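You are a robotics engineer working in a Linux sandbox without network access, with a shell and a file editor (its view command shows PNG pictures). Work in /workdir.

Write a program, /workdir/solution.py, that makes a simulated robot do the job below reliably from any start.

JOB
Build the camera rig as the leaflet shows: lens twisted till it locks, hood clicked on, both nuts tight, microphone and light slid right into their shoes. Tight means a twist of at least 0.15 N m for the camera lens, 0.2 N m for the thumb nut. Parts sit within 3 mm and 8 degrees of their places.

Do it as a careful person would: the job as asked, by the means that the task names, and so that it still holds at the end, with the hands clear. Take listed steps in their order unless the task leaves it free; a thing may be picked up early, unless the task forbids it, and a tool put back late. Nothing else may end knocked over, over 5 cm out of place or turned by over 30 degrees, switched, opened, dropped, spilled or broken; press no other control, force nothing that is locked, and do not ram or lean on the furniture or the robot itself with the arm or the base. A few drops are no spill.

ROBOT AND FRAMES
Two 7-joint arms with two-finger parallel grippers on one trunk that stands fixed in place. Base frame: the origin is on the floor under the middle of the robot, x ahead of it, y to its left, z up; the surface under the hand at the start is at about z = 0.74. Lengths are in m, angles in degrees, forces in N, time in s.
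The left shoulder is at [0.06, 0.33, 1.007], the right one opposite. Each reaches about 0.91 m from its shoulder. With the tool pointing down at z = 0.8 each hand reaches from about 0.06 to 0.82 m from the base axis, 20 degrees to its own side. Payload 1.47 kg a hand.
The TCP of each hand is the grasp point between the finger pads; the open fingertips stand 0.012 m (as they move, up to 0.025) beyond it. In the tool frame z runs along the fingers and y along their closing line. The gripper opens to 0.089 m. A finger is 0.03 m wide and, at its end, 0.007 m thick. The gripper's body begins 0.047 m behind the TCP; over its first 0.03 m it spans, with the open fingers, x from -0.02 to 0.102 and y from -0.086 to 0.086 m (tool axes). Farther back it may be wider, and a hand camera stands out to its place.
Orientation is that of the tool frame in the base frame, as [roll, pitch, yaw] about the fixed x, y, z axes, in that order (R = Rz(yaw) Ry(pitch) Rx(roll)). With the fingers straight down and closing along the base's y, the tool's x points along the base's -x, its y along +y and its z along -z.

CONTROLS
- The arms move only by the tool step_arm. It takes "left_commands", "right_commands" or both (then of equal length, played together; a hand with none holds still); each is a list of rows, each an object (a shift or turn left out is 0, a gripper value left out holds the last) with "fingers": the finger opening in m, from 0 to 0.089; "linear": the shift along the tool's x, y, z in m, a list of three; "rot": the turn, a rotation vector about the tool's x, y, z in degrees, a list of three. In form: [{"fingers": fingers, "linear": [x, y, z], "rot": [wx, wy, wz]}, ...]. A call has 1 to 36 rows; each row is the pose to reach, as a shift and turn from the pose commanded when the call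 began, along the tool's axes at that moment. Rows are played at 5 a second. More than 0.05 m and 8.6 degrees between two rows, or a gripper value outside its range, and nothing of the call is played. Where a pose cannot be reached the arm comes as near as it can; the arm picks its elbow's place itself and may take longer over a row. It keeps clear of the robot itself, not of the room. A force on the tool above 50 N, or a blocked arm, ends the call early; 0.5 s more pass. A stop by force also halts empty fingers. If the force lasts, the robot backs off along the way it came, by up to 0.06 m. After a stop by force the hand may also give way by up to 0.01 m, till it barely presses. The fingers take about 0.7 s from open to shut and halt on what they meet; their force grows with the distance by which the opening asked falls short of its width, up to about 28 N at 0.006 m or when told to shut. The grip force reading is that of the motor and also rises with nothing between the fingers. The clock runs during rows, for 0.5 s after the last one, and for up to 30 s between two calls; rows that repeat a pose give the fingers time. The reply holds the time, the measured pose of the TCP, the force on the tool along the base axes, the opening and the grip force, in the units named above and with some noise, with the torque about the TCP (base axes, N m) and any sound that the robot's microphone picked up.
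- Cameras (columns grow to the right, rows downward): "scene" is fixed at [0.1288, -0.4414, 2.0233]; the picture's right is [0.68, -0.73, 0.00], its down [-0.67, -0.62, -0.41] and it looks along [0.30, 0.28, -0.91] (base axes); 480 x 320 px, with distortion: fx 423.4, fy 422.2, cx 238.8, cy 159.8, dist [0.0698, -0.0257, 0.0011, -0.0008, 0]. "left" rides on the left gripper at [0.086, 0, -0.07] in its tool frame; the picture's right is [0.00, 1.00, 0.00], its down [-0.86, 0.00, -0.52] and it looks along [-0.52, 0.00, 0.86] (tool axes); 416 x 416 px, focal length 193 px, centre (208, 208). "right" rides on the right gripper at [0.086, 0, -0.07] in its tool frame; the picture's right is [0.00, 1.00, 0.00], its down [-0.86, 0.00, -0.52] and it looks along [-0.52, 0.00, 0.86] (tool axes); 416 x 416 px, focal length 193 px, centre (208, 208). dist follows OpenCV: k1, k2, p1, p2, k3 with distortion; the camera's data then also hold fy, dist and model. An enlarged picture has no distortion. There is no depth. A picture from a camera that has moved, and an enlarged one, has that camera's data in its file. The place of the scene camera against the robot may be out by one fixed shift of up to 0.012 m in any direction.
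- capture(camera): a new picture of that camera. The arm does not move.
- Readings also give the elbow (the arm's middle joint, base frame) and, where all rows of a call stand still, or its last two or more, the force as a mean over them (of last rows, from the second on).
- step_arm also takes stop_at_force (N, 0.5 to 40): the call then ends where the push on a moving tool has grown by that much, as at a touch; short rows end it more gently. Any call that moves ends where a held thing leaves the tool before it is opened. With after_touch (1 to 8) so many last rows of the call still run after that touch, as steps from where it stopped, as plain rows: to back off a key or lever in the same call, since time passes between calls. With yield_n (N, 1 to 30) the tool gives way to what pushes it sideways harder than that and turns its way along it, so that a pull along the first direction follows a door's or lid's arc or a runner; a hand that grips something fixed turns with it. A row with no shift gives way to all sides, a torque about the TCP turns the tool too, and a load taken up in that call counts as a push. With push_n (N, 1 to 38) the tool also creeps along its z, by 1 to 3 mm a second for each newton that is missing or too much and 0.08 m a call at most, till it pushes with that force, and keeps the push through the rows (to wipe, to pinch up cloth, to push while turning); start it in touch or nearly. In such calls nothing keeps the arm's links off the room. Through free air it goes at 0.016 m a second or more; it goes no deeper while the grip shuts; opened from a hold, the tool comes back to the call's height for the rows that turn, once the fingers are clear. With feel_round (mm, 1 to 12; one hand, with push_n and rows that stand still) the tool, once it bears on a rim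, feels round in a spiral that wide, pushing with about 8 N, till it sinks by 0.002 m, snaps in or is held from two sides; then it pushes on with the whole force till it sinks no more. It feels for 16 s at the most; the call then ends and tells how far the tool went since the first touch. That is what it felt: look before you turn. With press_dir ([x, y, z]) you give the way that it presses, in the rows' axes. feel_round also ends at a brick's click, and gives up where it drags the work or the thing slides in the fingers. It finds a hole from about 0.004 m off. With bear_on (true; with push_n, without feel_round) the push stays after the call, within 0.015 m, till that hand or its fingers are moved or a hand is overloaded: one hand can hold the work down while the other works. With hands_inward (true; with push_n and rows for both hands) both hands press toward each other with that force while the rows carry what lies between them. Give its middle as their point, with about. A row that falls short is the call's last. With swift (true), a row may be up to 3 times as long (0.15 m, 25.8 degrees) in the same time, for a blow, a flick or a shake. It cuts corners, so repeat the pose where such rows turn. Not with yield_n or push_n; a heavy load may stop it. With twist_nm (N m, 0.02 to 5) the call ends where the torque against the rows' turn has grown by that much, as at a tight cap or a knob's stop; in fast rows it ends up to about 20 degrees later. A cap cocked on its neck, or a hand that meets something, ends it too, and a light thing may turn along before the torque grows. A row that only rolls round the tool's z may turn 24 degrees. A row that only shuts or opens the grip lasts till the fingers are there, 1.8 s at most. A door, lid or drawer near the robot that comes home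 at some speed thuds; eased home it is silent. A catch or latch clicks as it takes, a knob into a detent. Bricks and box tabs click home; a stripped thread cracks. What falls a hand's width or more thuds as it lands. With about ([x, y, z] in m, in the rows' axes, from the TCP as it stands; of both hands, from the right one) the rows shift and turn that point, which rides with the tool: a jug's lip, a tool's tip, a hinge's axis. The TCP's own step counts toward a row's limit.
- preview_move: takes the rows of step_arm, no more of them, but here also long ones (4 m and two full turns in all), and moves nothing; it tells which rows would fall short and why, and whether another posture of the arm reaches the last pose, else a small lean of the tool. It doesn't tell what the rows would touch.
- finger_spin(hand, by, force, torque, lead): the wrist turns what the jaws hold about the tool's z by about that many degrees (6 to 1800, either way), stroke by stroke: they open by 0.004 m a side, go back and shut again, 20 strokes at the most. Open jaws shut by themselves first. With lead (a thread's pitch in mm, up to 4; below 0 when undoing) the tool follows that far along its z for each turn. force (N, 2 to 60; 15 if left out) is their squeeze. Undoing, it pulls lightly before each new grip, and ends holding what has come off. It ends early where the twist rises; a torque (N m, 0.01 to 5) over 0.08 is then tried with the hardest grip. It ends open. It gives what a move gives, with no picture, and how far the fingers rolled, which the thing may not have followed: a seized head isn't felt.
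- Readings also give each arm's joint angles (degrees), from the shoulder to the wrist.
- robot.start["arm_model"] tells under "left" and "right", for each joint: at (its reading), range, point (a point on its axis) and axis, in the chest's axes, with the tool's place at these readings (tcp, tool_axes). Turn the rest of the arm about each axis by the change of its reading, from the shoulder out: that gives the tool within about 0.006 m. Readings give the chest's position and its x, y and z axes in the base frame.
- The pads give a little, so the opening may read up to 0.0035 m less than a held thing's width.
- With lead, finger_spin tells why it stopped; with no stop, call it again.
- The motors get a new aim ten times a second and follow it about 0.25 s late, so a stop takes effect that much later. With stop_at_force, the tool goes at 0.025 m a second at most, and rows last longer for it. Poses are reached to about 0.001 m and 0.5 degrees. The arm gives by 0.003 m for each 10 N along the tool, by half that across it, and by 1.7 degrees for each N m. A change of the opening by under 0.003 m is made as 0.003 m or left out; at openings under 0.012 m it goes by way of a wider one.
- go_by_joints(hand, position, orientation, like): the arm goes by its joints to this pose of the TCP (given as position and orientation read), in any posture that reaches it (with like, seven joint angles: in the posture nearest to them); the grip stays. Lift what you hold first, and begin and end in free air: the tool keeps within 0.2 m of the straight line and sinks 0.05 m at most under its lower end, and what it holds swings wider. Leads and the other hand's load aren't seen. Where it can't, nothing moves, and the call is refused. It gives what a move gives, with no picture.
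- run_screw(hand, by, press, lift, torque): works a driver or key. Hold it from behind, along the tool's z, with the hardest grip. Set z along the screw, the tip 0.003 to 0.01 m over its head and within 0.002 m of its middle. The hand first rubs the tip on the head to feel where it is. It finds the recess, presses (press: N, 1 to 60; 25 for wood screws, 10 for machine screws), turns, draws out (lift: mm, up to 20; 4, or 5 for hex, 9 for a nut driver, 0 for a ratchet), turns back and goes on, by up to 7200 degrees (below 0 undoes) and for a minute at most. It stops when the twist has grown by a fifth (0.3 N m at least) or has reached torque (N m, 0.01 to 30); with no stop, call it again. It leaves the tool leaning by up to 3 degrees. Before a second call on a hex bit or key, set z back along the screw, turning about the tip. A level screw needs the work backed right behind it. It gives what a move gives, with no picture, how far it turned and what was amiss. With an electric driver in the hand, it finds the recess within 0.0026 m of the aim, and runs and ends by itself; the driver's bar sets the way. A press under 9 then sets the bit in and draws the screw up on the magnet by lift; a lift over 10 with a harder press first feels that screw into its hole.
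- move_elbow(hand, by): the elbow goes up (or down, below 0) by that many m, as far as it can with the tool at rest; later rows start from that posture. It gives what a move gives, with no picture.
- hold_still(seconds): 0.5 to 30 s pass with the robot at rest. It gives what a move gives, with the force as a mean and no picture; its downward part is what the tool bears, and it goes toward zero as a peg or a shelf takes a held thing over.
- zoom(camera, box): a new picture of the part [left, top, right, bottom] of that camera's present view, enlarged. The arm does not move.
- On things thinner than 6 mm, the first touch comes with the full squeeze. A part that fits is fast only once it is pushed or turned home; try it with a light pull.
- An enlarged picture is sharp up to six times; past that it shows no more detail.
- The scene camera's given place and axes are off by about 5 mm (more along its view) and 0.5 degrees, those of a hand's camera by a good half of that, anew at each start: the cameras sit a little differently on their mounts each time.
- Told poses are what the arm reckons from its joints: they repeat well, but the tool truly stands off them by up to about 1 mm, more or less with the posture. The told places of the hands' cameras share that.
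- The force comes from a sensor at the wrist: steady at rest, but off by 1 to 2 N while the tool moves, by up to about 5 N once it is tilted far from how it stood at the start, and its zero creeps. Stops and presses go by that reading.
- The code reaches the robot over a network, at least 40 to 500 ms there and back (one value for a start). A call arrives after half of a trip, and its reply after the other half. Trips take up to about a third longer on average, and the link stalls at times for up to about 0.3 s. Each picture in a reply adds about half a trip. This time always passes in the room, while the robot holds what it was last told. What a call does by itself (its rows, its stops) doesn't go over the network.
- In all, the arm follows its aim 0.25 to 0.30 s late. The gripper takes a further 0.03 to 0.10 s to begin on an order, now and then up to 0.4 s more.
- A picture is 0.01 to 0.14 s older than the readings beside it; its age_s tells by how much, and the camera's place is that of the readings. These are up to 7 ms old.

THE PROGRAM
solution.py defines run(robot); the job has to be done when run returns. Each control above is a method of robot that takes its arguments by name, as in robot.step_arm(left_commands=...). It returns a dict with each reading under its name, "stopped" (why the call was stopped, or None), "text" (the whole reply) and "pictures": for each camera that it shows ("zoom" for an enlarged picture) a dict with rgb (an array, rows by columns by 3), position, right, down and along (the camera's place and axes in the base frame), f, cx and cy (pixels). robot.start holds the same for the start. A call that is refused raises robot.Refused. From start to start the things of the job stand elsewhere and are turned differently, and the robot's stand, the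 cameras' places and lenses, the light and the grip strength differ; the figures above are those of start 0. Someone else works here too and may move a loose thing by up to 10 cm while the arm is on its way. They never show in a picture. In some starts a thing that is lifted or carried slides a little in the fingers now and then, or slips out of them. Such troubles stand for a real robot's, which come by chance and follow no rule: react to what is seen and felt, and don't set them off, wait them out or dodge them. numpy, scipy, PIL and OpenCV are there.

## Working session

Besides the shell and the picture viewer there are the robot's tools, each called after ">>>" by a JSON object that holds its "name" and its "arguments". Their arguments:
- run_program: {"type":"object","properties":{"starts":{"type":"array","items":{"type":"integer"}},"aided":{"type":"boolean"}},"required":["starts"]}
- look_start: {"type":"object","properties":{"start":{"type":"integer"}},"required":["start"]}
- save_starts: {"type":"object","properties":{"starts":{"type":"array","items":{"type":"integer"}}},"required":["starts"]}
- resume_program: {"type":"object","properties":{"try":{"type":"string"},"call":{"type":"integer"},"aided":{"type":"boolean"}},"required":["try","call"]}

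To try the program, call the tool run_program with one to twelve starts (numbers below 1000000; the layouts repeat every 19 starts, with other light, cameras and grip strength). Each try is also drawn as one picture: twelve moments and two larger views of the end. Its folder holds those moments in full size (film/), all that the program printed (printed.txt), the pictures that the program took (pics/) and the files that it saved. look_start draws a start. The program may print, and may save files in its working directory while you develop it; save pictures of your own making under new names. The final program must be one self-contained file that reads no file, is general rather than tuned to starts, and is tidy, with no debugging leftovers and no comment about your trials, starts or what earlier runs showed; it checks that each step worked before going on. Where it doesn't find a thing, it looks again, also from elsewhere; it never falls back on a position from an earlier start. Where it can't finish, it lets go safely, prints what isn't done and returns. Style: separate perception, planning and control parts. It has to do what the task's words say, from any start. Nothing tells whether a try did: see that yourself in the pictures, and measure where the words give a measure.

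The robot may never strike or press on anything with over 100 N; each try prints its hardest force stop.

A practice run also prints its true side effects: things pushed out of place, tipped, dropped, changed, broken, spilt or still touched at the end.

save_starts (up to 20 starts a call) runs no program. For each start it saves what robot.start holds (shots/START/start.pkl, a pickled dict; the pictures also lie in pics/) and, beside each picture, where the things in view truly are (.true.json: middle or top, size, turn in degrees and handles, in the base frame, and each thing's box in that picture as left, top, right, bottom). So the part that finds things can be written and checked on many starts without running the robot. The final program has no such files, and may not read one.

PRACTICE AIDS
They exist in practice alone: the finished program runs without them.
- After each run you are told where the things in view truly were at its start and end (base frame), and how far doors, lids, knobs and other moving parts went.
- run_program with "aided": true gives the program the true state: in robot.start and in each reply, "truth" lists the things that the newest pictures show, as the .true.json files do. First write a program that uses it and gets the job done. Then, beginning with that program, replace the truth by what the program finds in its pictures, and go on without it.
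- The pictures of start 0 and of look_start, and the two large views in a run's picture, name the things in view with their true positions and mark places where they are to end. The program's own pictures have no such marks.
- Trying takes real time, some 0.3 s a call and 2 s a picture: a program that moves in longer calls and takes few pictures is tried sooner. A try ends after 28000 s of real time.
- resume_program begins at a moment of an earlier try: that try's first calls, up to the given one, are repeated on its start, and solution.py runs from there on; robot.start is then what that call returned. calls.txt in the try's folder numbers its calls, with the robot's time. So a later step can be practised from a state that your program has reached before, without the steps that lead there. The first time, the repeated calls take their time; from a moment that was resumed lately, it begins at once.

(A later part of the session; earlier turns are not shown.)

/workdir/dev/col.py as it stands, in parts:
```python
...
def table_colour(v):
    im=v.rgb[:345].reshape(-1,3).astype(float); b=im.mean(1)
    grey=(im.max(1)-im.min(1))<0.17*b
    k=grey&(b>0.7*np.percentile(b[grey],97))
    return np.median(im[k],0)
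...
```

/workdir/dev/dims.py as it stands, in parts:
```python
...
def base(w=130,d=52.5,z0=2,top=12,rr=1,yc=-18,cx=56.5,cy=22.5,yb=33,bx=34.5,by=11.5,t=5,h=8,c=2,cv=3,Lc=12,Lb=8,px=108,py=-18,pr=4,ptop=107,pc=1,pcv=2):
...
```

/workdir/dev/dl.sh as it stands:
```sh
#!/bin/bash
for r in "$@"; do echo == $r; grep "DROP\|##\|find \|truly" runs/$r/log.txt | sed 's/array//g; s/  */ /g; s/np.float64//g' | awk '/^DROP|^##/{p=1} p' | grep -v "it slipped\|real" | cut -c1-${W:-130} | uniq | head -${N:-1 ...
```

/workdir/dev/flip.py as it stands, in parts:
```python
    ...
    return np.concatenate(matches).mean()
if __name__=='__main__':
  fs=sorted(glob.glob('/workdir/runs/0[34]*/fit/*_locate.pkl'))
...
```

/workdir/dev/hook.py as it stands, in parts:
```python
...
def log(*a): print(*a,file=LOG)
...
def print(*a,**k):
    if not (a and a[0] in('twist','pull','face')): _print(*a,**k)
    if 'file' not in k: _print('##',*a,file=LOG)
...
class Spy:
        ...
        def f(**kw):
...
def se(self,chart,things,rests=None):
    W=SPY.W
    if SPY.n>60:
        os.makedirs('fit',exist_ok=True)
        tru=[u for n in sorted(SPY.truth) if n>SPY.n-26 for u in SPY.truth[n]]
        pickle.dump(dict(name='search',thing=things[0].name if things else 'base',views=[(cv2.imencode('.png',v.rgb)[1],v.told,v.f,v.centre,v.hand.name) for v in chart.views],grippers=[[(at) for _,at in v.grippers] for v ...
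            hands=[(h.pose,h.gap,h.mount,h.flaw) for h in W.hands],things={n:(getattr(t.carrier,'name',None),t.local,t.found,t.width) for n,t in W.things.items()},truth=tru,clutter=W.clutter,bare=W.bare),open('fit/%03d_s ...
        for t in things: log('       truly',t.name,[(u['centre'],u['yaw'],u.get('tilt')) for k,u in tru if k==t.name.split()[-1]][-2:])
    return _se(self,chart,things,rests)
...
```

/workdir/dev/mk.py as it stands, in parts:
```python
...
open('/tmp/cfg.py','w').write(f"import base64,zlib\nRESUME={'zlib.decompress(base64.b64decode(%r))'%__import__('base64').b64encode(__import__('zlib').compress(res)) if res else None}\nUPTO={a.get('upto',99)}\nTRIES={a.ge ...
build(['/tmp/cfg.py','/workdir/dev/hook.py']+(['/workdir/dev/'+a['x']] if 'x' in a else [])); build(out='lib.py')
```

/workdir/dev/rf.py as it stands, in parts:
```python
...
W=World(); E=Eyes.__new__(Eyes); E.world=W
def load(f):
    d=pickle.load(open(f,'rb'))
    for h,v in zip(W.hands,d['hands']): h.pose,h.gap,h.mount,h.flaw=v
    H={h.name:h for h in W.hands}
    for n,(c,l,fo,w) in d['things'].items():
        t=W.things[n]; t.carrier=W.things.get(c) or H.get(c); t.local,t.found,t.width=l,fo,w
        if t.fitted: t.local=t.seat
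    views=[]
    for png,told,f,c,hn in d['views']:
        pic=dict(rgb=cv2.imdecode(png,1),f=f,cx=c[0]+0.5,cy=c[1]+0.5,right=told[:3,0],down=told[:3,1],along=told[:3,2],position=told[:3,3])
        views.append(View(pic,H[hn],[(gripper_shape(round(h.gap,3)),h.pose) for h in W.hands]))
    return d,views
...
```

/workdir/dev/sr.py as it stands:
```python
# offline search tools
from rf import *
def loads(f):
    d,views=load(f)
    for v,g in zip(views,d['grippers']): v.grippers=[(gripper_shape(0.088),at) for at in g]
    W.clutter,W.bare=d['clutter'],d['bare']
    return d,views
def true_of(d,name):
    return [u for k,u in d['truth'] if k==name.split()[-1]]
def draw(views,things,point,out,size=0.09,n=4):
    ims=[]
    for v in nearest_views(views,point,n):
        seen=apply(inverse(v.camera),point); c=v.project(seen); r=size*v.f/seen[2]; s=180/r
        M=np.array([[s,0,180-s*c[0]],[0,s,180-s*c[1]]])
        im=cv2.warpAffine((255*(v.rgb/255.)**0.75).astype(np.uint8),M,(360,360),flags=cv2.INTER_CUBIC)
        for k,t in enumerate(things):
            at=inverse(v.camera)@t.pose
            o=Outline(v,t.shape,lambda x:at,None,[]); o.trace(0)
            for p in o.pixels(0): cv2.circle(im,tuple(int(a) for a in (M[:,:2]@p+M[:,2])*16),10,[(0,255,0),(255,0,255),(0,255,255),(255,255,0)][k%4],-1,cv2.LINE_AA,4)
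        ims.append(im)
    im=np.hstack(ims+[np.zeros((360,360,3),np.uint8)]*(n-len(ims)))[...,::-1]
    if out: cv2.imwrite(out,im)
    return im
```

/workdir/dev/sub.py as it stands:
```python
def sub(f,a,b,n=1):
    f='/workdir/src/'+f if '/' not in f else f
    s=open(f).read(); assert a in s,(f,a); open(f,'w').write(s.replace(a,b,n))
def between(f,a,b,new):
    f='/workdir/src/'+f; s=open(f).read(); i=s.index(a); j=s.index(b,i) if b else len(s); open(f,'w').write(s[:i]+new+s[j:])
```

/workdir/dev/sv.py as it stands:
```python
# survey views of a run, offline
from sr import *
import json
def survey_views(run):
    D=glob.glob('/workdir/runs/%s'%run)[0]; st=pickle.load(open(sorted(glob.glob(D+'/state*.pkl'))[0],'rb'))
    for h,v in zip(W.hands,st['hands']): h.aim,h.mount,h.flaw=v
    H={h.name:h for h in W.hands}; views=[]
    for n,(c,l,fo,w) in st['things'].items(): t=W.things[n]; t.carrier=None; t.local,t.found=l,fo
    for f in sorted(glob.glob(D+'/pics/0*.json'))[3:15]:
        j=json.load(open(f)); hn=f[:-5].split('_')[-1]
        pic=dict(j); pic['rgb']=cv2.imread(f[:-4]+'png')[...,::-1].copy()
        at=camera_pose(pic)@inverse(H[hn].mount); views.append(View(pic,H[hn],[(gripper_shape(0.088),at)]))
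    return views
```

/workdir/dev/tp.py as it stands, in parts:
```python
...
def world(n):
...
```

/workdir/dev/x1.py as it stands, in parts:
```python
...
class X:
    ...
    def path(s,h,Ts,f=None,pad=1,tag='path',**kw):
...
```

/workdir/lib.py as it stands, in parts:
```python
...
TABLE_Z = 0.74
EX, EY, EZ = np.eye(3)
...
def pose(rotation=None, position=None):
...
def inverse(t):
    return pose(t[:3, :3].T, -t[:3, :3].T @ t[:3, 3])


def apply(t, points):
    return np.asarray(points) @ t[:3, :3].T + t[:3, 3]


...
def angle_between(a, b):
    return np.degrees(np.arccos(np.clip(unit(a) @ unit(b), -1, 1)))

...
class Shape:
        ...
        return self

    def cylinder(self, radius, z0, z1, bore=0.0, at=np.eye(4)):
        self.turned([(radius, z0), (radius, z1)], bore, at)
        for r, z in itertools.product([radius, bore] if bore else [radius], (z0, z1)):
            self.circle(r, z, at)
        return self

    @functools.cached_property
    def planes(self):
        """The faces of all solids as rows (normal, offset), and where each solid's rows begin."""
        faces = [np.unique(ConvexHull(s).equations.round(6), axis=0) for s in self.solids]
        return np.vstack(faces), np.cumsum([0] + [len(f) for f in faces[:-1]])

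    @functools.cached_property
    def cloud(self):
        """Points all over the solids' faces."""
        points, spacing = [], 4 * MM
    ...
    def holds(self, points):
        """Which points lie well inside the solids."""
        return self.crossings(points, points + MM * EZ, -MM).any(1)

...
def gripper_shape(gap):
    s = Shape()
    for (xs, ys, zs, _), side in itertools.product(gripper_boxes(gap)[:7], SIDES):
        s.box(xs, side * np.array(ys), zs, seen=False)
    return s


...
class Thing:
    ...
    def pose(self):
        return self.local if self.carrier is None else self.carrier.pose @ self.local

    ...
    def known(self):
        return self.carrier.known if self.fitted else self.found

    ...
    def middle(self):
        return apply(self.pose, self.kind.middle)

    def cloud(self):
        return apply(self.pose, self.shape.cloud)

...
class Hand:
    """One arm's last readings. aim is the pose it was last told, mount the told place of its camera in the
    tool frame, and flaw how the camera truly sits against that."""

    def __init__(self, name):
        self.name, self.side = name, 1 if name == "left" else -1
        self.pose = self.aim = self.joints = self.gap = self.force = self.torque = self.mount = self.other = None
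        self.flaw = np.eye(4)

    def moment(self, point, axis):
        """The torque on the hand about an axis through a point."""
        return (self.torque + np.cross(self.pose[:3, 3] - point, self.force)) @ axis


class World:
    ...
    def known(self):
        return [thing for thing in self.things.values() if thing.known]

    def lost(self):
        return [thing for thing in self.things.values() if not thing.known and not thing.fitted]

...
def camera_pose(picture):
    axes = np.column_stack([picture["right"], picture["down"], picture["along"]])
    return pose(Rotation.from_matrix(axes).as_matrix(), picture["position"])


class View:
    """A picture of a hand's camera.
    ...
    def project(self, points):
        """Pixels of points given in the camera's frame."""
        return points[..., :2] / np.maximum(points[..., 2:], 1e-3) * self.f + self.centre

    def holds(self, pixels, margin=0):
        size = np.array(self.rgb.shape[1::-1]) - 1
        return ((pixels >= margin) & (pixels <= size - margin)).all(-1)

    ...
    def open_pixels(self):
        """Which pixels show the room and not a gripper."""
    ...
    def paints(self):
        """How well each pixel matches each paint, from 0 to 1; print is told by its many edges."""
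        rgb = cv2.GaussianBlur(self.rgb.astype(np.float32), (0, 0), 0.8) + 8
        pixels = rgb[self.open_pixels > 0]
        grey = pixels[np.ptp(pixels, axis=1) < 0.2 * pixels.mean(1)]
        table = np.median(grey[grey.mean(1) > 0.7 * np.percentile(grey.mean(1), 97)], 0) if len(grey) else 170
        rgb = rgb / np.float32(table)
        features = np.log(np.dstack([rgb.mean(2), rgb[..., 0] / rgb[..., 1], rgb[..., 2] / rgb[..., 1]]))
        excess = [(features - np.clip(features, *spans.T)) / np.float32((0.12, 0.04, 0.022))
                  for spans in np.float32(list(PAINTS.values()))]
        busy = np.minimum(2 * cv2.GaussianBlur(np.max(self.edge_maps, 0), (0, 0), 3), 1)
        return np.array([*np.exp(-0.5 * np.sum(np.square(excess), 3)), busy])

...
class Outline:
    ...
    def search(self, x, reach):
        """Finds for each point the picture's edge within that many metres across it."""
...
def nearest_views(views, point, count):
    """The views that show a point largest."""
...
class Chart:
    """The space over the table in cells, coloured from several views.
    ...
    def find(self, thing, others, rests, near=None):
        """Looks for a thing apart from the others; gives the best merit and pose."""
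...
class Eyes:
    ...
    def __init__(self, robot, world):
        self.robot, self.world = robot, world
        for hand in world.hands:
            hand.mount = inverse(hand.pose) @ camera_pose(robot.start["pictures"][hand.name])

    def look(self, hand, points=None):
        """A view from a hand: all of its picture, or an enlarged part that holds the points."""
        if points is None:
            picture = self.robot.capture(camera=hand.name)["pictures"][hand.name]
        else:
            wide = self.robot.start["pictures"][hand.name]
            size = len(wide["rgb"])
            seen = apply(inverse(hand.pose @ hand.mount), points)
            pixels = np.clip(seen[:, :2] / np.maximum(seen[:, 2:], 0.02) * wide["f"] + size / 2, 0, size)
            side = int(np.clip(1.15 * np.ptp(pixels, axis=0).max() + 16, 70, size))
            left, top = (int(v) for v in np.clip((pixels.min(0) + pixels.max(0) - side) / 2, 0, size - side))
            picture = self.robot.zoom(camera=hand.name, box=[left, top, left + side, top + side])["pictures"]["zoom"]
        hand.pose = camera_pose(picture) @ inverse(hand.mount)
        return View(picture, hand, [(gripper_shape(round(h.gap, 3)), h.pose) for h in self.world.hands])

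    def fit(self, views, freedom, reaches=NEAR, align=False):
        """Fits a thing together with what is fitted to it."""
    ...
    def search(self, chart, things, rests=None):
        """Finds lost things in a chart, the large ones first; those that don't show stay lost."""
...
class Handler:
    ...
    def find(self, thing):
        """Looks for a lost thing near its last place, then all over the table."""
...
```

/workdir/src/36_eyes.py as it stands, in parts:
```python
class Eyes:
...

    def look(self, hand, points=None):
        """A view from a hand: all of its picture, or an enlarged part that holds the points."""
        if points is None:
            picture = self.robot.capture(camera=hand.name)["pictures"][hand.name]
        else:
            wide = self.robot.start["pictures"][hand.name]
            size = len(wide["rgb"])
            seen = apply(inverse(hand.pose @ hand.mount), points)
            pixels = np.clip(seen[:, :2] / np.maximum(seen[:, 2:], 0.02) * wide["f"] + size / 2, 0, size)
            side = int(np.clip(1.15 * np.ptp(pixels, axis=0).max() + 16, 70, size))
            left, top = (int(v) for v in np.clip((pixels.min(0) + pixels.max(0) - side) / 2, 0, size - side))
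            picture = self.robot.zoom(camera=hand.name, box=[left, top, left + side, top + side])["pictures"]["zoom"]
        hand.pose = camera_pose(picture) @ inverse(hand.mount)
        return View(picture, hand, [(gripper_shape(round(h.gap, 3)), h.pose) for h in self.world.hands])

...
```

View /workdir/pics/m.png

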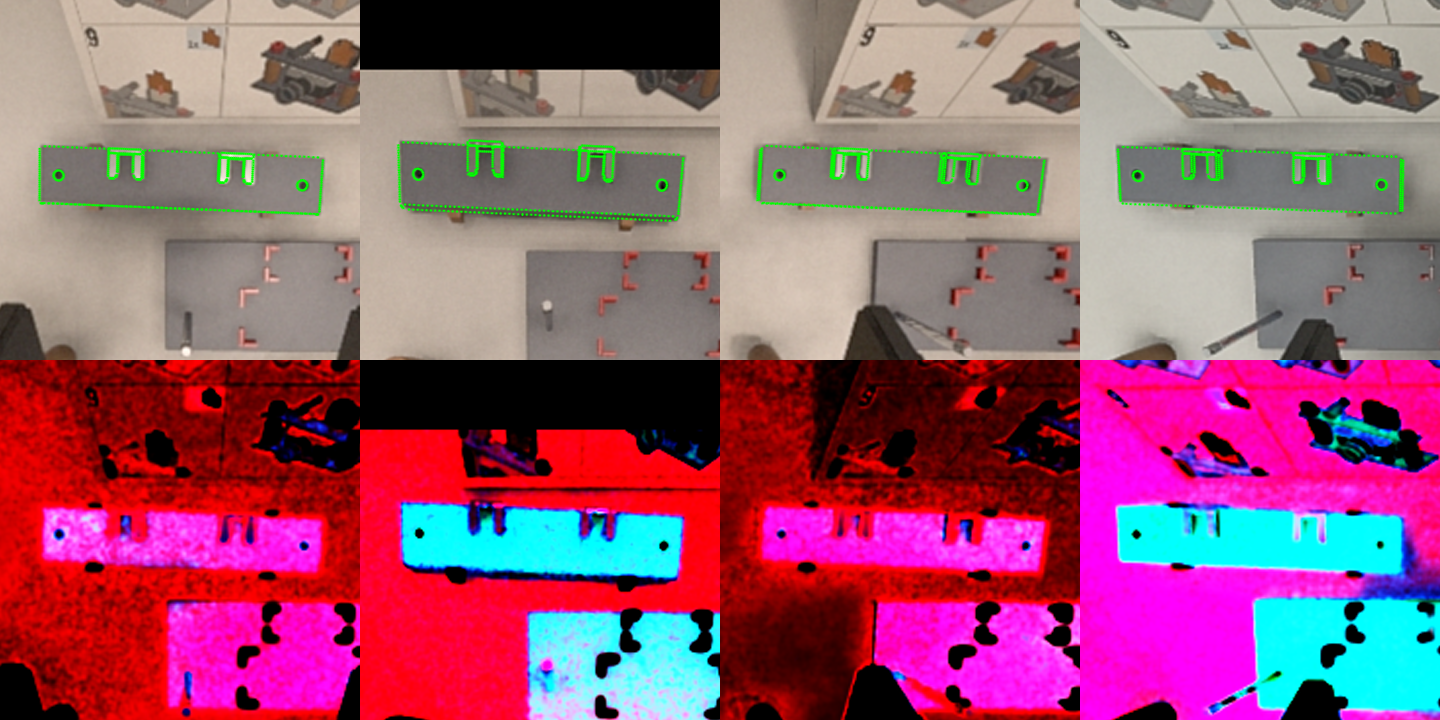

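```bash
cd /workdir && cat > /tmp/e.py <<'E'
import sys,re; sys.path.insert(0,'/workdir/dev')
from sub import *
sub('30_vision.py','''        grey = pixels[np.ptp(pixels, axis=1) < 0.2 * pixels.mean(1)]
        table = np.median(grey[grey.mean(1) > 0.7 * np.percentile(grey.mean(1), 97)], 0) if len(grey) else 170
''','''        grey = pixels[np.ptp(np.log(pixels / self.hand.tint), axis=1) < 0.1]
        table = np.median(grey[grey.mean(1) > 0.7 * np.percentile(grey.mean(1), 97)], 0) if len(grey) else self.hand.tint
''')
sub('30_vision.py','''    @functools.cached_property
    def paints(self):''','''    def table_colour(self):
        """The commonest colour of the table's middle, in a view from above."""
        grid = np.mgrid[0.37:0.8:0.01, -0.45:0.2:0.01, TABLE_Z:1].reshape(3, -1).T
        pixels = self.project(apply(inverse(self.camera), grid))
        rows, columns = pixels[self.holds(pixels), ::-1].astype(int).T
        return np.median(self.rgb[rows, columns][self.open_pixels[rows, columns] > 0], 0) + 8

    @functools.cached_property
    def paints(self):''')
sub('15_things.py','''    tool frame, and flaw how the camera truly sits against that."""''','''    tool frame, flaw how the camera truly sits against that, and tint the table's colour in its pictures."""''')
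sub('15_things.py','self.flaw = np.eye(4)','self.flaw, self.tint = np.eye(4), None')
sub('36_eyes.py','''            hand.mount = inverse(hand.pose) @ camera_pose(robot.start["pictures"][hand.name])
''','''            view = self.view(robot.start["pictures"][hand.name], hand)
            hand.mount, hand.tint = inverse(hand.pose) @ view.told, view.table_colour()

    def view(self, picture, hand):
        return View(picture, hand, [(gripper_shape(round(h.gap, 3)), h.pose) for h in self.world.hands])
''')
sub('36_eyes.py','''        return View(picture, hand, [(gripper_shape(round(h.gap, 3)), h.pose) for h in self.world.hands])

    def fit''','''        return self.view(picture, hand)

    def fit''')
sub('/workdir/dev/rf.py','''    views=[]
''','''    views=[]; tints(f.split('/fit/')[0])
''')
sub('/workdir/dev/rf.py','def load(f):','''import json
def tints(D):
    for h in W.hands:
        pic=json.load(open(D+'/pics/000_%s.json'%h.name)); pic['rgb']=cv2.imread(D+'/pics/000_%s.png'%h.name)[...,::-1].copy()
        h.tint=View(pic,h,[(gripper_shape(0.088),camera_pose(pic)@inverse(h.mount))]).table_colour()
def load(f):''')
sub('/workdir/dev/sv.py',"    H={h.name:h for h in W.hands}; views=[]","    H={h.name:h for h in W.hands}; views=[]; tints(D)")
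E
python3 /tmp/e.py; cd dev; cat > sv2.py <<'E'
from sv import *
import lib
_f=Chart.find
def cf(self,thing,*a):
    r=_f(self,thing,*a); S.append((thing,r[0])); return r
Chart.find=cf
for D in sorted(sum([glob.glob('/workdir/runs/%s*'%a) for a in sys.argv[1:]],[])):
    try: views=survey_views(D.split('/')[-1])
    except Exception as e: print(D,e); continue
    old={n:(t.middle() if t.found else None) for n,t in W.things.items()}
    for t in W.things.values(): t.found=False; t.last_seen=None
    S=[]; c=Chart(views); E.search(c,[W.base],1); E.search(c,W.lost(),1)
    bad=[t.name for t,s in S if min(np.linalg.norm(t.middle()-o) for n,o in old.items() if o is not None and n.split()[-1]==t.name.split()[-1] or o is not None and n=='base')>0.005]
    print(D[14:],' '.join('%s%2.0f'%(t.name.split()[-1][:3],s*100) for t,s in S),bad,[h.tint for h in W.hands],flush=True)
E
timeout 570 python3 sv2.py 042 041 039
```

```text
039_start10 bas70 bar77 cam63 lig64 mic75 bat85 fil46 gri90 gri88 len53 hoo51 nut90 nut89 [] [array([147., 146., 138.]), array([155., 151., 142.])]
039_start11 bas34 bar47 cam17 lig19 mic15 bat81 fil57 gri74 gri69 len 6 hoo24 nut53 nut46 [] [array([155., 140., 115.]), array([151., 136., 114.])]
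039_start12 bas70 bar80 cam60 lig80 mic75 bat84 fil49 gri92 gri78 len55 hoo59 nut90 nut74 [] [array([151., 145., 132.]), array([147., 143., 131.])]
039_start13 bas69 bar74 cam61 lig73 mic78 bat81 fil57 gri92 gri90 len57 hoo60 nut88 nut85 [] [array([174., 168., 157.]), array([164., 156., 147.])]
039_start14 bas67 bar79 cam63 lig75 mic75 bat85 fil56 gri94 gri91 len38 hoo68 nut91 nut83 [] [array([152., 151., 143.]), array([157., 151., 139.])]
039_start15 bas62 bar79 cam68 lig80 mic70 bat83 fil62 gri92 gri89 len57 hoo68 nut87 nut70 [] [array([135., 135., 129.]), array([174., 175., 170.])]
039_start2 bas69 bar75 cam54 lig62 mic67 bat76 fil58 gri83 gri46 len49 hoo56 nut86 nut86 [] [array([151., 153., 148.]), array([147., 144., 139.])]
039_start3 bas66 bar76 cam45 lig71 mic68 bat72 fil57 gri87 gri86 len53 hoo54 nut88 nut85 [] [array([146., 136., 123.]), array([150., 145., 133.])]
039_start4 bas70 bar73 cam55 lig69 mic68 bat83 fil54 gri88 gri86 len53 hoo53 nut89 nut85 [] [array([154., 149., 140.]), array([137., 135., 127.])]
039_start6 bas63 bar75 cam69 lig73 mic78 bat90 fil61 gri92 gri90 len57 hoo67 nut93 nut86 [] [array([144., 142., 133.]), array([190., 186., 180.])]
039_start8 bas63 bar79 cam62 lig74 mic76 bat90 fil51 gri92 gri89 len54 hoo53 nut91 nut90 [] [array([158., 164., 160.]), array([152., 148., 139.])]
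039_start9 bas65 bar76 cam57 lig65 mic61 bat90 fil54 gri89 gri78 len52 hoo51 nut93 nut92 [] [array([156., 147., 134.]), array([152., 150., 146.])]
041_start0 bas60 bar76 cam54 lig65 mic69 bat82 fil56 gri89 gri54 len53 hoo53 nut92 nut91 [] [array([157., 148., 138.]), array([136., 131., 122.])]
041_start16 bas42 bar56 cam14 lig70 mic15 bat72 fil63 gri77 gri68 len31 hoo28 nut86 nut63 [] [array([139., 133., 117.]), array([138., 132., 116.])]
041_start17 bas63 bar75 cam51 lig69 mic59 bat69 fil43 gri81 gri37 len45 hoo52 nut89 nut82 [] [array([140., 138., 131.]), array([162., 158., 152.])]
041_start18 bas71 bar73 cam61 lig72 mic73 bat88 fil56 gri91 gri93 len54 hoo64 nut90 nut84 [] [array([172. , 165.5, 156. ]), array([195., 188., 176.])]
042_start20 bas64 bar78 cam65 lig63 mic78 bat88 fil57 gri91 gri75 len57 hoo57 nut88 nut88 [] [array([143., 142., 138.]), array([190., 193., 187.])]
042_start22 bas70 bar77 cam61 lig70 mic75 bat79 fil55 gri89 gri88 len55 hoo52 nut90 nut89 [] [array([155., 151., 141.]), array([162., 158., 148.])]
042_start24 bas68 bar70 cam62 lig79 mic78 bat64 fil58 gri93 gri92 len58 hoo75 nut90 nut63 [] [array([216., 209., 196.]), array([188., 185., 176.])]
042_start25 bas63 bar74 cam70 lig67 mic78 bat84 fil55 gri91 gri91 len53 hoo60 nut92 nut91 [] [array([169., 168., 162.]), array([153., 148., 136.])]
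042_start26 bas71 bar74 cam51 lig79 mic73 bat90 fil48 gri90 gri88 len53 hoo55 nut86 nut85 ['bar'] [array([192., 170., 154.]), array([158., 154., 144.])]
042_start27 bas60 bar75 cam58 lig71 mic74 bat80 fil46 gri89 gri88 len51 hoo49 nut92 nut88 [] [array([145., 140., 129.]), array([148., 137., 126.])]
042_start29 bas65 bar79 cam65 lig69 mic80 bat86 fil48 gri90 gri89 len59 hoo59 nut91 nut90 [] [array([163., 158., 153.]), array([133., 128., 118.])]
042_start30 bas60 bar78 cam49 lig29 mic57 bat86 fil59 gri87 gri78 len40 hoo55 nut86 nut83 [] [array([192., 167., 148.]), array([186. , 170. , 147.5])]
```

```bash
cd /workdir/dev; python3 - <<'E'
from sv import *
ims=[]
for run in ('039_start11','041_start16','042_start30'):
    views=survey_views(run)
    for v in views[1::4]:
        rgb=cv2.GaussianBlur(v.rgb.astype(np.float32),(0,0),0.8)+8; pixels=rgb[v.open_pixels>0]
        grey = pixels[np.ptp(np.log(pixels / v.hand.tint), axis=1) < 0.1]
        print(run,v.hand.name,v.hand.tint,v.table_colour(),len(grey),np.median(grey[grey.mean(1) > 0.7 * np.percentile(grey.mean(1), 97)], 0))
    for n in ('lens','hood','camera','microphone','bar'):
        t=W.things[n]; v=nearest_views(views,t.middle(),1)[0]
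        p=v.project(apply(inverse(v.camera),t.cloud())).round().astype(int); c=v.rgb[p[:,1].clip(0,415),p[:,0].clip(0,415)]; c=c[c.mean(1)<=np.percentile(c.mean(1),50)].mean(0)
        print('  ',n,c,(c/(v.table_colour()-8)*100))
    ims.append(views[1].rgb); ims.append(views[9].rgb)
cv2.imwrite('/workdir/pics/m.png',cv2.resize(np.hstack(ims)[...,::-1],None,fx=0.7,fy=0.7))
E
```

```text
039_start11 left [155. 140. 115.] [165. 150. 130.] 16371 [165.4 146.3 112.4]
039_start11 left [155. 140. 115.] [168. 157. 143.] 14302 [171.9 152.1 116.6]
039_start11 right [151. 136. 114.] [177. 164. 135.] 7726 [187.2 175.3 153.2]
   lens [74.8 79.8 77.8] [37.8 42.4 46. ]
   hood [53.4 51.1 45.1] [27.2 27.3 26.8]
   camera [79.  78.  72.9] [49.3 52.3 54. ]
   microphone [67.3 59.7 55.6] [42.1 40.  41.2]
   bar [102.3 100.8  96.6] [60.5 64.6 76. ]
041_start16 left [139. 133. 117.] [148. 139. 120.] 7014 [154.8 145.6 120.4]
041_start16 left [139. 133. 117.] [169. 165. 152.] 8666 [177.8 165.8 139. ]
041_start16 right [138. 132. 116.] [136. 129. 111.] 46307 [146.2 144.9 133.6]
   lens [51.1 58.3 60.6] [34.8 39.9 44.3]
   hood [50.9 52.2 50.8] [35.8 36.8 37.6]
   camera [92.8 97.  96.5] [57.6 61.8 67. ]
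   microphone [61.  60.1 60.1] [37.9 38.3 41.7]
   bar [64.5 66.5 66.9] [50.4 54.9 65. ]
042_start30 left [192. 167. 148.] [177.5 155.5 128. ] 43189 [182.1 166.8 149.6]
042_start30 left [192. 167. 148.] [181. 162. 142.] 67085 [187.5 171.8 154.1]
042_start30 right [186.  170.  147.5] [188. 171. 142.] 17992 [214.2 205.8 186.4]
   lens [68.6 74.9 75.6] [37.1 41.8 45.8]
   hood [50.5 49.2 45.2] [27.  27.2 27.1]
   camera [97.2 89.1 81.4] [56.2 57.8 60.8]
   microphone [80.2 67.2 61.6] [46.4 43.7 46. ]
   bar [104.3 104.4 102.8] [58.  64.1 76.7]
```

View /workdir/pics/m.png

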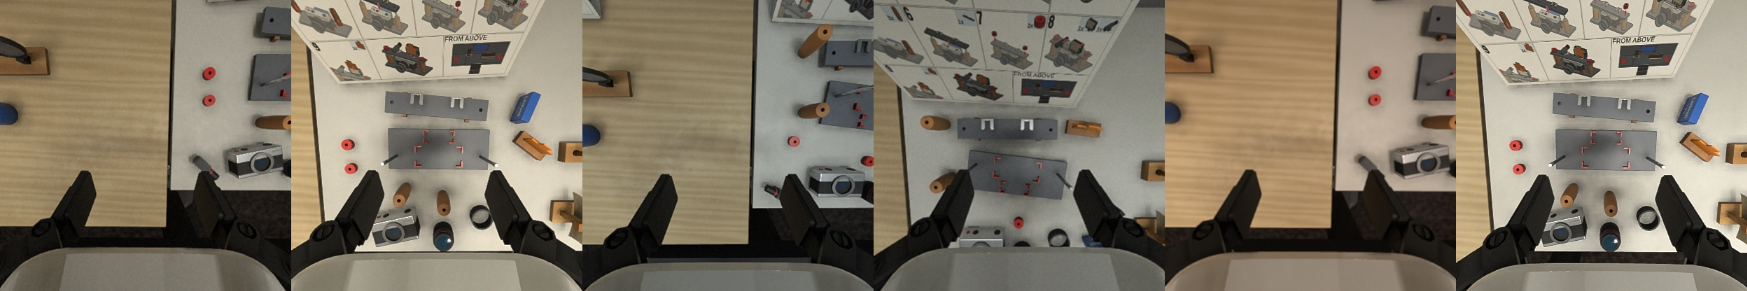

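```bash
cd /workdir/dev; python3 - <<'E'
from sv import *
np.set_printoptions(precision=2)
R=[]
for D in sorted(glob.glob('/workdir/runs/04[12]*')+glob.glob('/workdir/runs/03[59]*')):
    try: views=survey_views(D.split('/')[-1])
    except Exception as e: continue
    tb=np.column_stack([W.base.pose[:2,3]+np.mgrid[-0.2:0.05:0.01,-0.2:0.2:0.01].reshape(2,-1).T,np.full(25*40,0.74)])
    tb=tb[cKDTree(np.vstack([t.cloud() for t in W.known()])[:,:2]).query(tb[:,:2])[0]>0.025]
    for h in W.hands:
        cs=[]
        for v in views:
            if v.hand is h:
                p=v.project(apply(inverse(v.camera),tb)); r,c=p[v.holds(p),::-1].astype(int).T; k=v.open_pixels[r,c]>0
                if k.sum()>30: cs.append(np.median(v.rgb[r,c][k],0)+8)
        s=cv2.imread(D+'/pics/000_%s.png'%h.name)[...,::-1]; body=np.median(s[385:410,130:290].reshape(-1,3),0)+8
        l=np.log(np.array(cs)/body); l=l[:,[0,2]]-l[:,1:2]
        R.append([*l.mean(0),*l.std(0),*np.log(body[[0,2]]/body[1]),np.log(np.mean(cs)/body.mean())])
R=np.array(R); np.set_printoptions(precision=3); print(len(R)); print(np.percentile(R,[0,5,50,95,100],axis=0))
E
```

```text
60
[[-0.013 -0.033  0.     0.001 -0.05  -0.096  0.471]
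 [-0.006 -0.028  0.001  0.001 -0.028 -0.088  0.574]
 [ 0.004 -0.011  0.002  0.003  0.014 -0.048  0.75 ]
 [ 0.021  0.002  0.004  0.005  0.066 -0.012  0.885]
 [ 0.026  0.004  0.006  0.007  0.109  0.     0.969]]
```

```bash
cd /workdir && cat > /tmp/e.py <<'E'
import sys,re; sys.path.insert(0,'/workdir/dev')
from sub import *
between('30_vision.py','    def table_colour(self):','''    @functools.cached_property
    def paints''','')
sub('30_vision.py','if len(grey) else self.hand.tint','if len(grey) else 2 * self.hand.tint')
sub('15_things.py',"tint the table's colour in its pictures","tint how it shows the gripper's grey")
between('36_eyes.py','''            view = self.view(robot.start''','    def look(','''            picture = robot.start["pictures"][hand.name]
            hand.mount = inverse(hand.pose) @ camera_pose(picture)
            hand.tint = np.median(np.asarray(picture["rgb"])[-30:-5, 130:-130], (0, 1)) + 8

''')
sub('36_eyes.py','''        return self.view(picture, hand)
''','''        return View(picture, hand, [(gripper_shape(round(h.gap, 3)), h.pose) for h in self.world.hands])
''')
sub('/workdir/dev/rf.py',"View(pic,h,[(gripper_shape(0.088),camera_pose(pic)@inverse(h.mount))]).table_colour()","np.median(pic['rgb'][-30:-5, 130:-130], (0, 1)) + 8")
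sub('/workdir/dev/sv2.py',",[h.tint for h in W.hands]","")
E
python3 /tmp/e.py; cd dev; timeout 570 python3 sv2.py 042 041 039_start1 035
```

```text
035_start1 bas69 bar75 cam55 lig63 mic72 bat85 fil53 gri85 gri71 len52 hoo57 nut83 nut81 []
035_start2 bas65 bar76 cam55 lig58 mic68 bat74 fil60 gri85 gri47 len50 hoo55 nut88 nut84 []
035_start3 bas67 bar76 cam45 lig70 mic66 bat74 fil56 gri88 gri86 len52 hoo55 nut89 nut88 []
035_start4 bas70 bar75 cam54 lig69 mic67 bat81 fil52 gri87 gri85 len52 hoo53 nut91 nut83 []
035_start5 bas68 bar71 cam63 lig75 mic74 bat68 fil60 gri92 gri90 len59 hoo73 nut91 nut63 []
035_start6 bas63 bar76 cam70 lig72 mic79 bat87 fil61 gri91 gri90 len57 hoo66 nut92 nut87 []
039_start10 bas70 bar77 cam63 lig64 mic75 bat85 fil46 gri90 gri88 len53 hoo51 nut90 nut89 []
039_start11 bas65 bar76 cam60 lig73 mic79 bat91 fil57 gri94 gri89 len55 hoo65 nut87 nut85 []
039_start12 bas70 bar80 cam60 lig80 mic75 bat84 fil49 gri92 gri78 len55 hoo59 nut90 nut74 []
039_start13 bas69 bar74 cam61 lig73 mic78 bat81 fil57 gri92 gri90 len57 hoo60 nut88 nut85 []
039_start14 bas67 bar79 cam63 lig75 mic75 bat85 fil56 gri94 gri91 len38 hoo68 nut91 nut83 []
039_start15 bas62 bar79 cam68 lig80 mic70 bat83 fil62 gri92 gri89 len57 hoo68 nut87 nut70 []
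041_start0 bas60 bar76 cam54 lig65 mic69 bat82 fil56 gri89 gri54 len53 hoo53 nut92 nut91 []
041_start16 bas64 bar73 cam51 lig78 mic76 bat84 fil62 gri90 gri89 len50 hoo53 nut92 nut89 []
041_start17 bas63 bar75 cam51 lig69 mic59 bat69 fil43 gri81 gri37 len45 hoo52 nut89 nut82 []
041_start18 bas71 bar73 cam61 lig72 mic73 bat88 fil56 gri91 gri93 len54 hoo64 nut90 nut84 []
042_start20 bas64 bar78 cam65 lig63 mic78 bat88 fil57 gri91 gri75 len57 hoo57 nut88 nut88 []
042_start22 bas70 bar77 cam61 lig70 mic75 bat79 fil55 gri89 gri88 len55 hoo52 nut90 nut89 []
042_start24 bas68 bar70 cam62 lig79 mic78 bat64 fil58 gri93 gri92 len58 hoo75 nut90 nut63 []
042_start25 bas63 bar74 cam70 lig67 mic78 bat84 fil55 gri91 gri91 len53 hoo60 nut92 nut91 []
042_start26 bas71 bar74 cam51 lig79 mic73 bat90 fil48 gri90 gri88 len53 hoo55 nut86 nut85 ['bar']
042_start27 bas60 bar75 cam58 lig71 mic74 bat80 fil46 gri89 gri88 len51 hoo49 nut92 nut88 []
042_start29 bas65 bar78 cam65 lig69 mic80 bat87 fil48 gri90 gri89 len59 hoo59 nut91 nut90 []
042_start30 bas63 bar77 cam54 lig73 mic70 bat90 fil59 gri91 gri89 len52 hoo69 nut85 nut82 []
```

```bash
cd /workdir && N=20 dev/dl.sh 042_start27 | tail -8; ls runs/042_*/fit/*search.pkl | sed 's/runs.042_start//; s/.fit//; s/_search.pkl//' | tr '\n' ' '; cd dev; cat > se.py <<'E'
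from sr import *
np.set_printoptions(precision=0)
def go(f):
    d,views=loads(f); t=W.things[d['thing']]; t.last_seen=t.middle(); t0=time.time()
    c=Chart(views,W.known()); r=[c.find(t,W.known(),t.kind.rests),c.find(t,W.known(),t.kind.leanings,t.last_seen)]
    out=f[14:-11].replace('/fit','')+' '+t.name
    for m,w in r:
        if w is None: out+=' | none'; continue
        t.local=w; u=min(true_of(d,t.name)[-4:] or [dict(centre=[0,0,0],tilt=0)],key=lambda u:np.linalg.norm(u['centre']-t.middle()))
        out+=' | %.2f err%s tilt %.0f/%s'%(m,(t.middle()-u['centre'])*1000,angle_between(w[:3,2],EZ),u.get('tilt'))
    print(out,'%.0fs'%(time.time()-t0),flush=True); return d,views,c,t
if __name__=='__main__':
    for a in sys.argv[1:]:
        for f in sorted(glob.glob('/workdir/runs/%s_search.pkl'%a.replace(':','*/fit/'))): go(f)
E
timeout 500 python3 se.py '042_start27:*' '042_start24:*' '042_start26:*' 
```

```text
 truly light [([0.589, -0.145, 0.866], -95.0, 0), ([0.589, -0.145, 0.866], -95.0, 0)]
 find light 0.21 (([ 597.21, -168.88, 740.12]), 178, (1.0))
 find light 0.15 (([ 579.05, -150.83, 762.06]), 83, (-0.2))
 truly light [([0.589, -0.145, 0.866], -95.0, 0), ([0.589, -0.145, 0.866], -95.0, 0)]
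 find light 0.34 (([ 818.66, -128.22, 739.95]), 93, (1.0))
 find light 0.10 (([ 564.53, -181.46, 788.29]), 98, (-0.4))
## light: there is no place to set the light down
## GAVE UP giving up on the light
20/075 20/377 22/243 24/184 24/269 24/314 25/182 25/248 26/131 26/205 26/326 27/187 27/459 27/533 27/559 29/193 30/073 30/203 30/410 042_start27/187 hood | 0.85 err[-0. -0. -1.] tilt 0/0 | 0.76 err[-1. -0. -2.] tilt 1/0 4s
042_start27/459 microphone | 0.14 err[-19.   4. -96.] tilt 0/0 | 0.45 err[-2. -0.  0.] tilt 1/0 15s
042_start27/533 light | 0.18 err[  9. -25. -96.] tilt 0/0 | 0.15 err[ -39.   -2. -108.] tilt 103/0 19s
042_start27/559 light | 0.35 err[230.  17. -96.] tilt 0/0 | 0.13 err[-59. -16. -68.] tilt 113/0 23s
042_start24/184 lens | 0.53 err[1. 1. 1.] tilt 90/90 | 0.53 err[1. 1. 1.] tilt 90/90 5s
042_start24/269 hood | 0.78 err[0. 2. 0.] tilt 90/90 | 0.77 err[0. 2. 1.] tilt 90/90 4s
042_start24/314 hood | 0.38 err[ 2. -8. -0.] tilt 93/90 | 0.17 err[-158.  -71.  111.] tilt 98/90 6s
042_start26/131 camera | 0.27 err[110.  51. -22.] tilt 173/90 | 0.24 err[87. 78. 52.] tilt 154/90 22s
042_start26/205 lens | 0.50 err[ 0. -1.  0.] tilt 91/90 | 0.46 err[ 0. -1. -0.] tilt 91/90 6s
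042_start26/326 hood | 0.76 err[0. 0. 0.] tilt 90/90 | 0.75 err[0. 0. 1.] tilt 90/90 4s
```

```bash
cd /workdir; ls; wc -l src/*; ls dev | head -100; nproc
```

```text
build.py
dev
lib.py
log.txt
mont.py
pics
runs
shots
solution.py
src
start0
   114 src/00_head.py
   155 src/10_shape.py
   349 src/15_things.py
   211 src/30_vision.py
   135 src/32_fit.py
   149 src/34_find.py
   123 src/36_eyes.py
    95 src/40_kin.py
   532 src/45_plan.py
   147 src/60_arms.py
   259 src/70_handle.py
   375 src/80_job.py
  2644 total
col.py
crop.py
dims.py
dl.sh
ds.py
e1.py
e10.py
e2.py
e3.py
e4.py
e5.py
e6.py
e7.py
e8.py
e9.py
eye0.pkl
flip.py
hook.py
lay.py
lg.sh
lib_old.py
mk.py
mo.py
rf.py
se.py
sh2.py
show.py
sr.py
src_039
src_old
st.py
start0.py
sub.py
sv.py
sv2.py
t.py
tb.py
tc.py
tc2.py
tf.py
tf2.py
tools.py
tp.py
ts.py
tt.py
x.pkl
x0.py
x1.py
x2.py
x3.py
x4.py
x5.py
y1.py
y2.py
y3.py
z1.py
2
```

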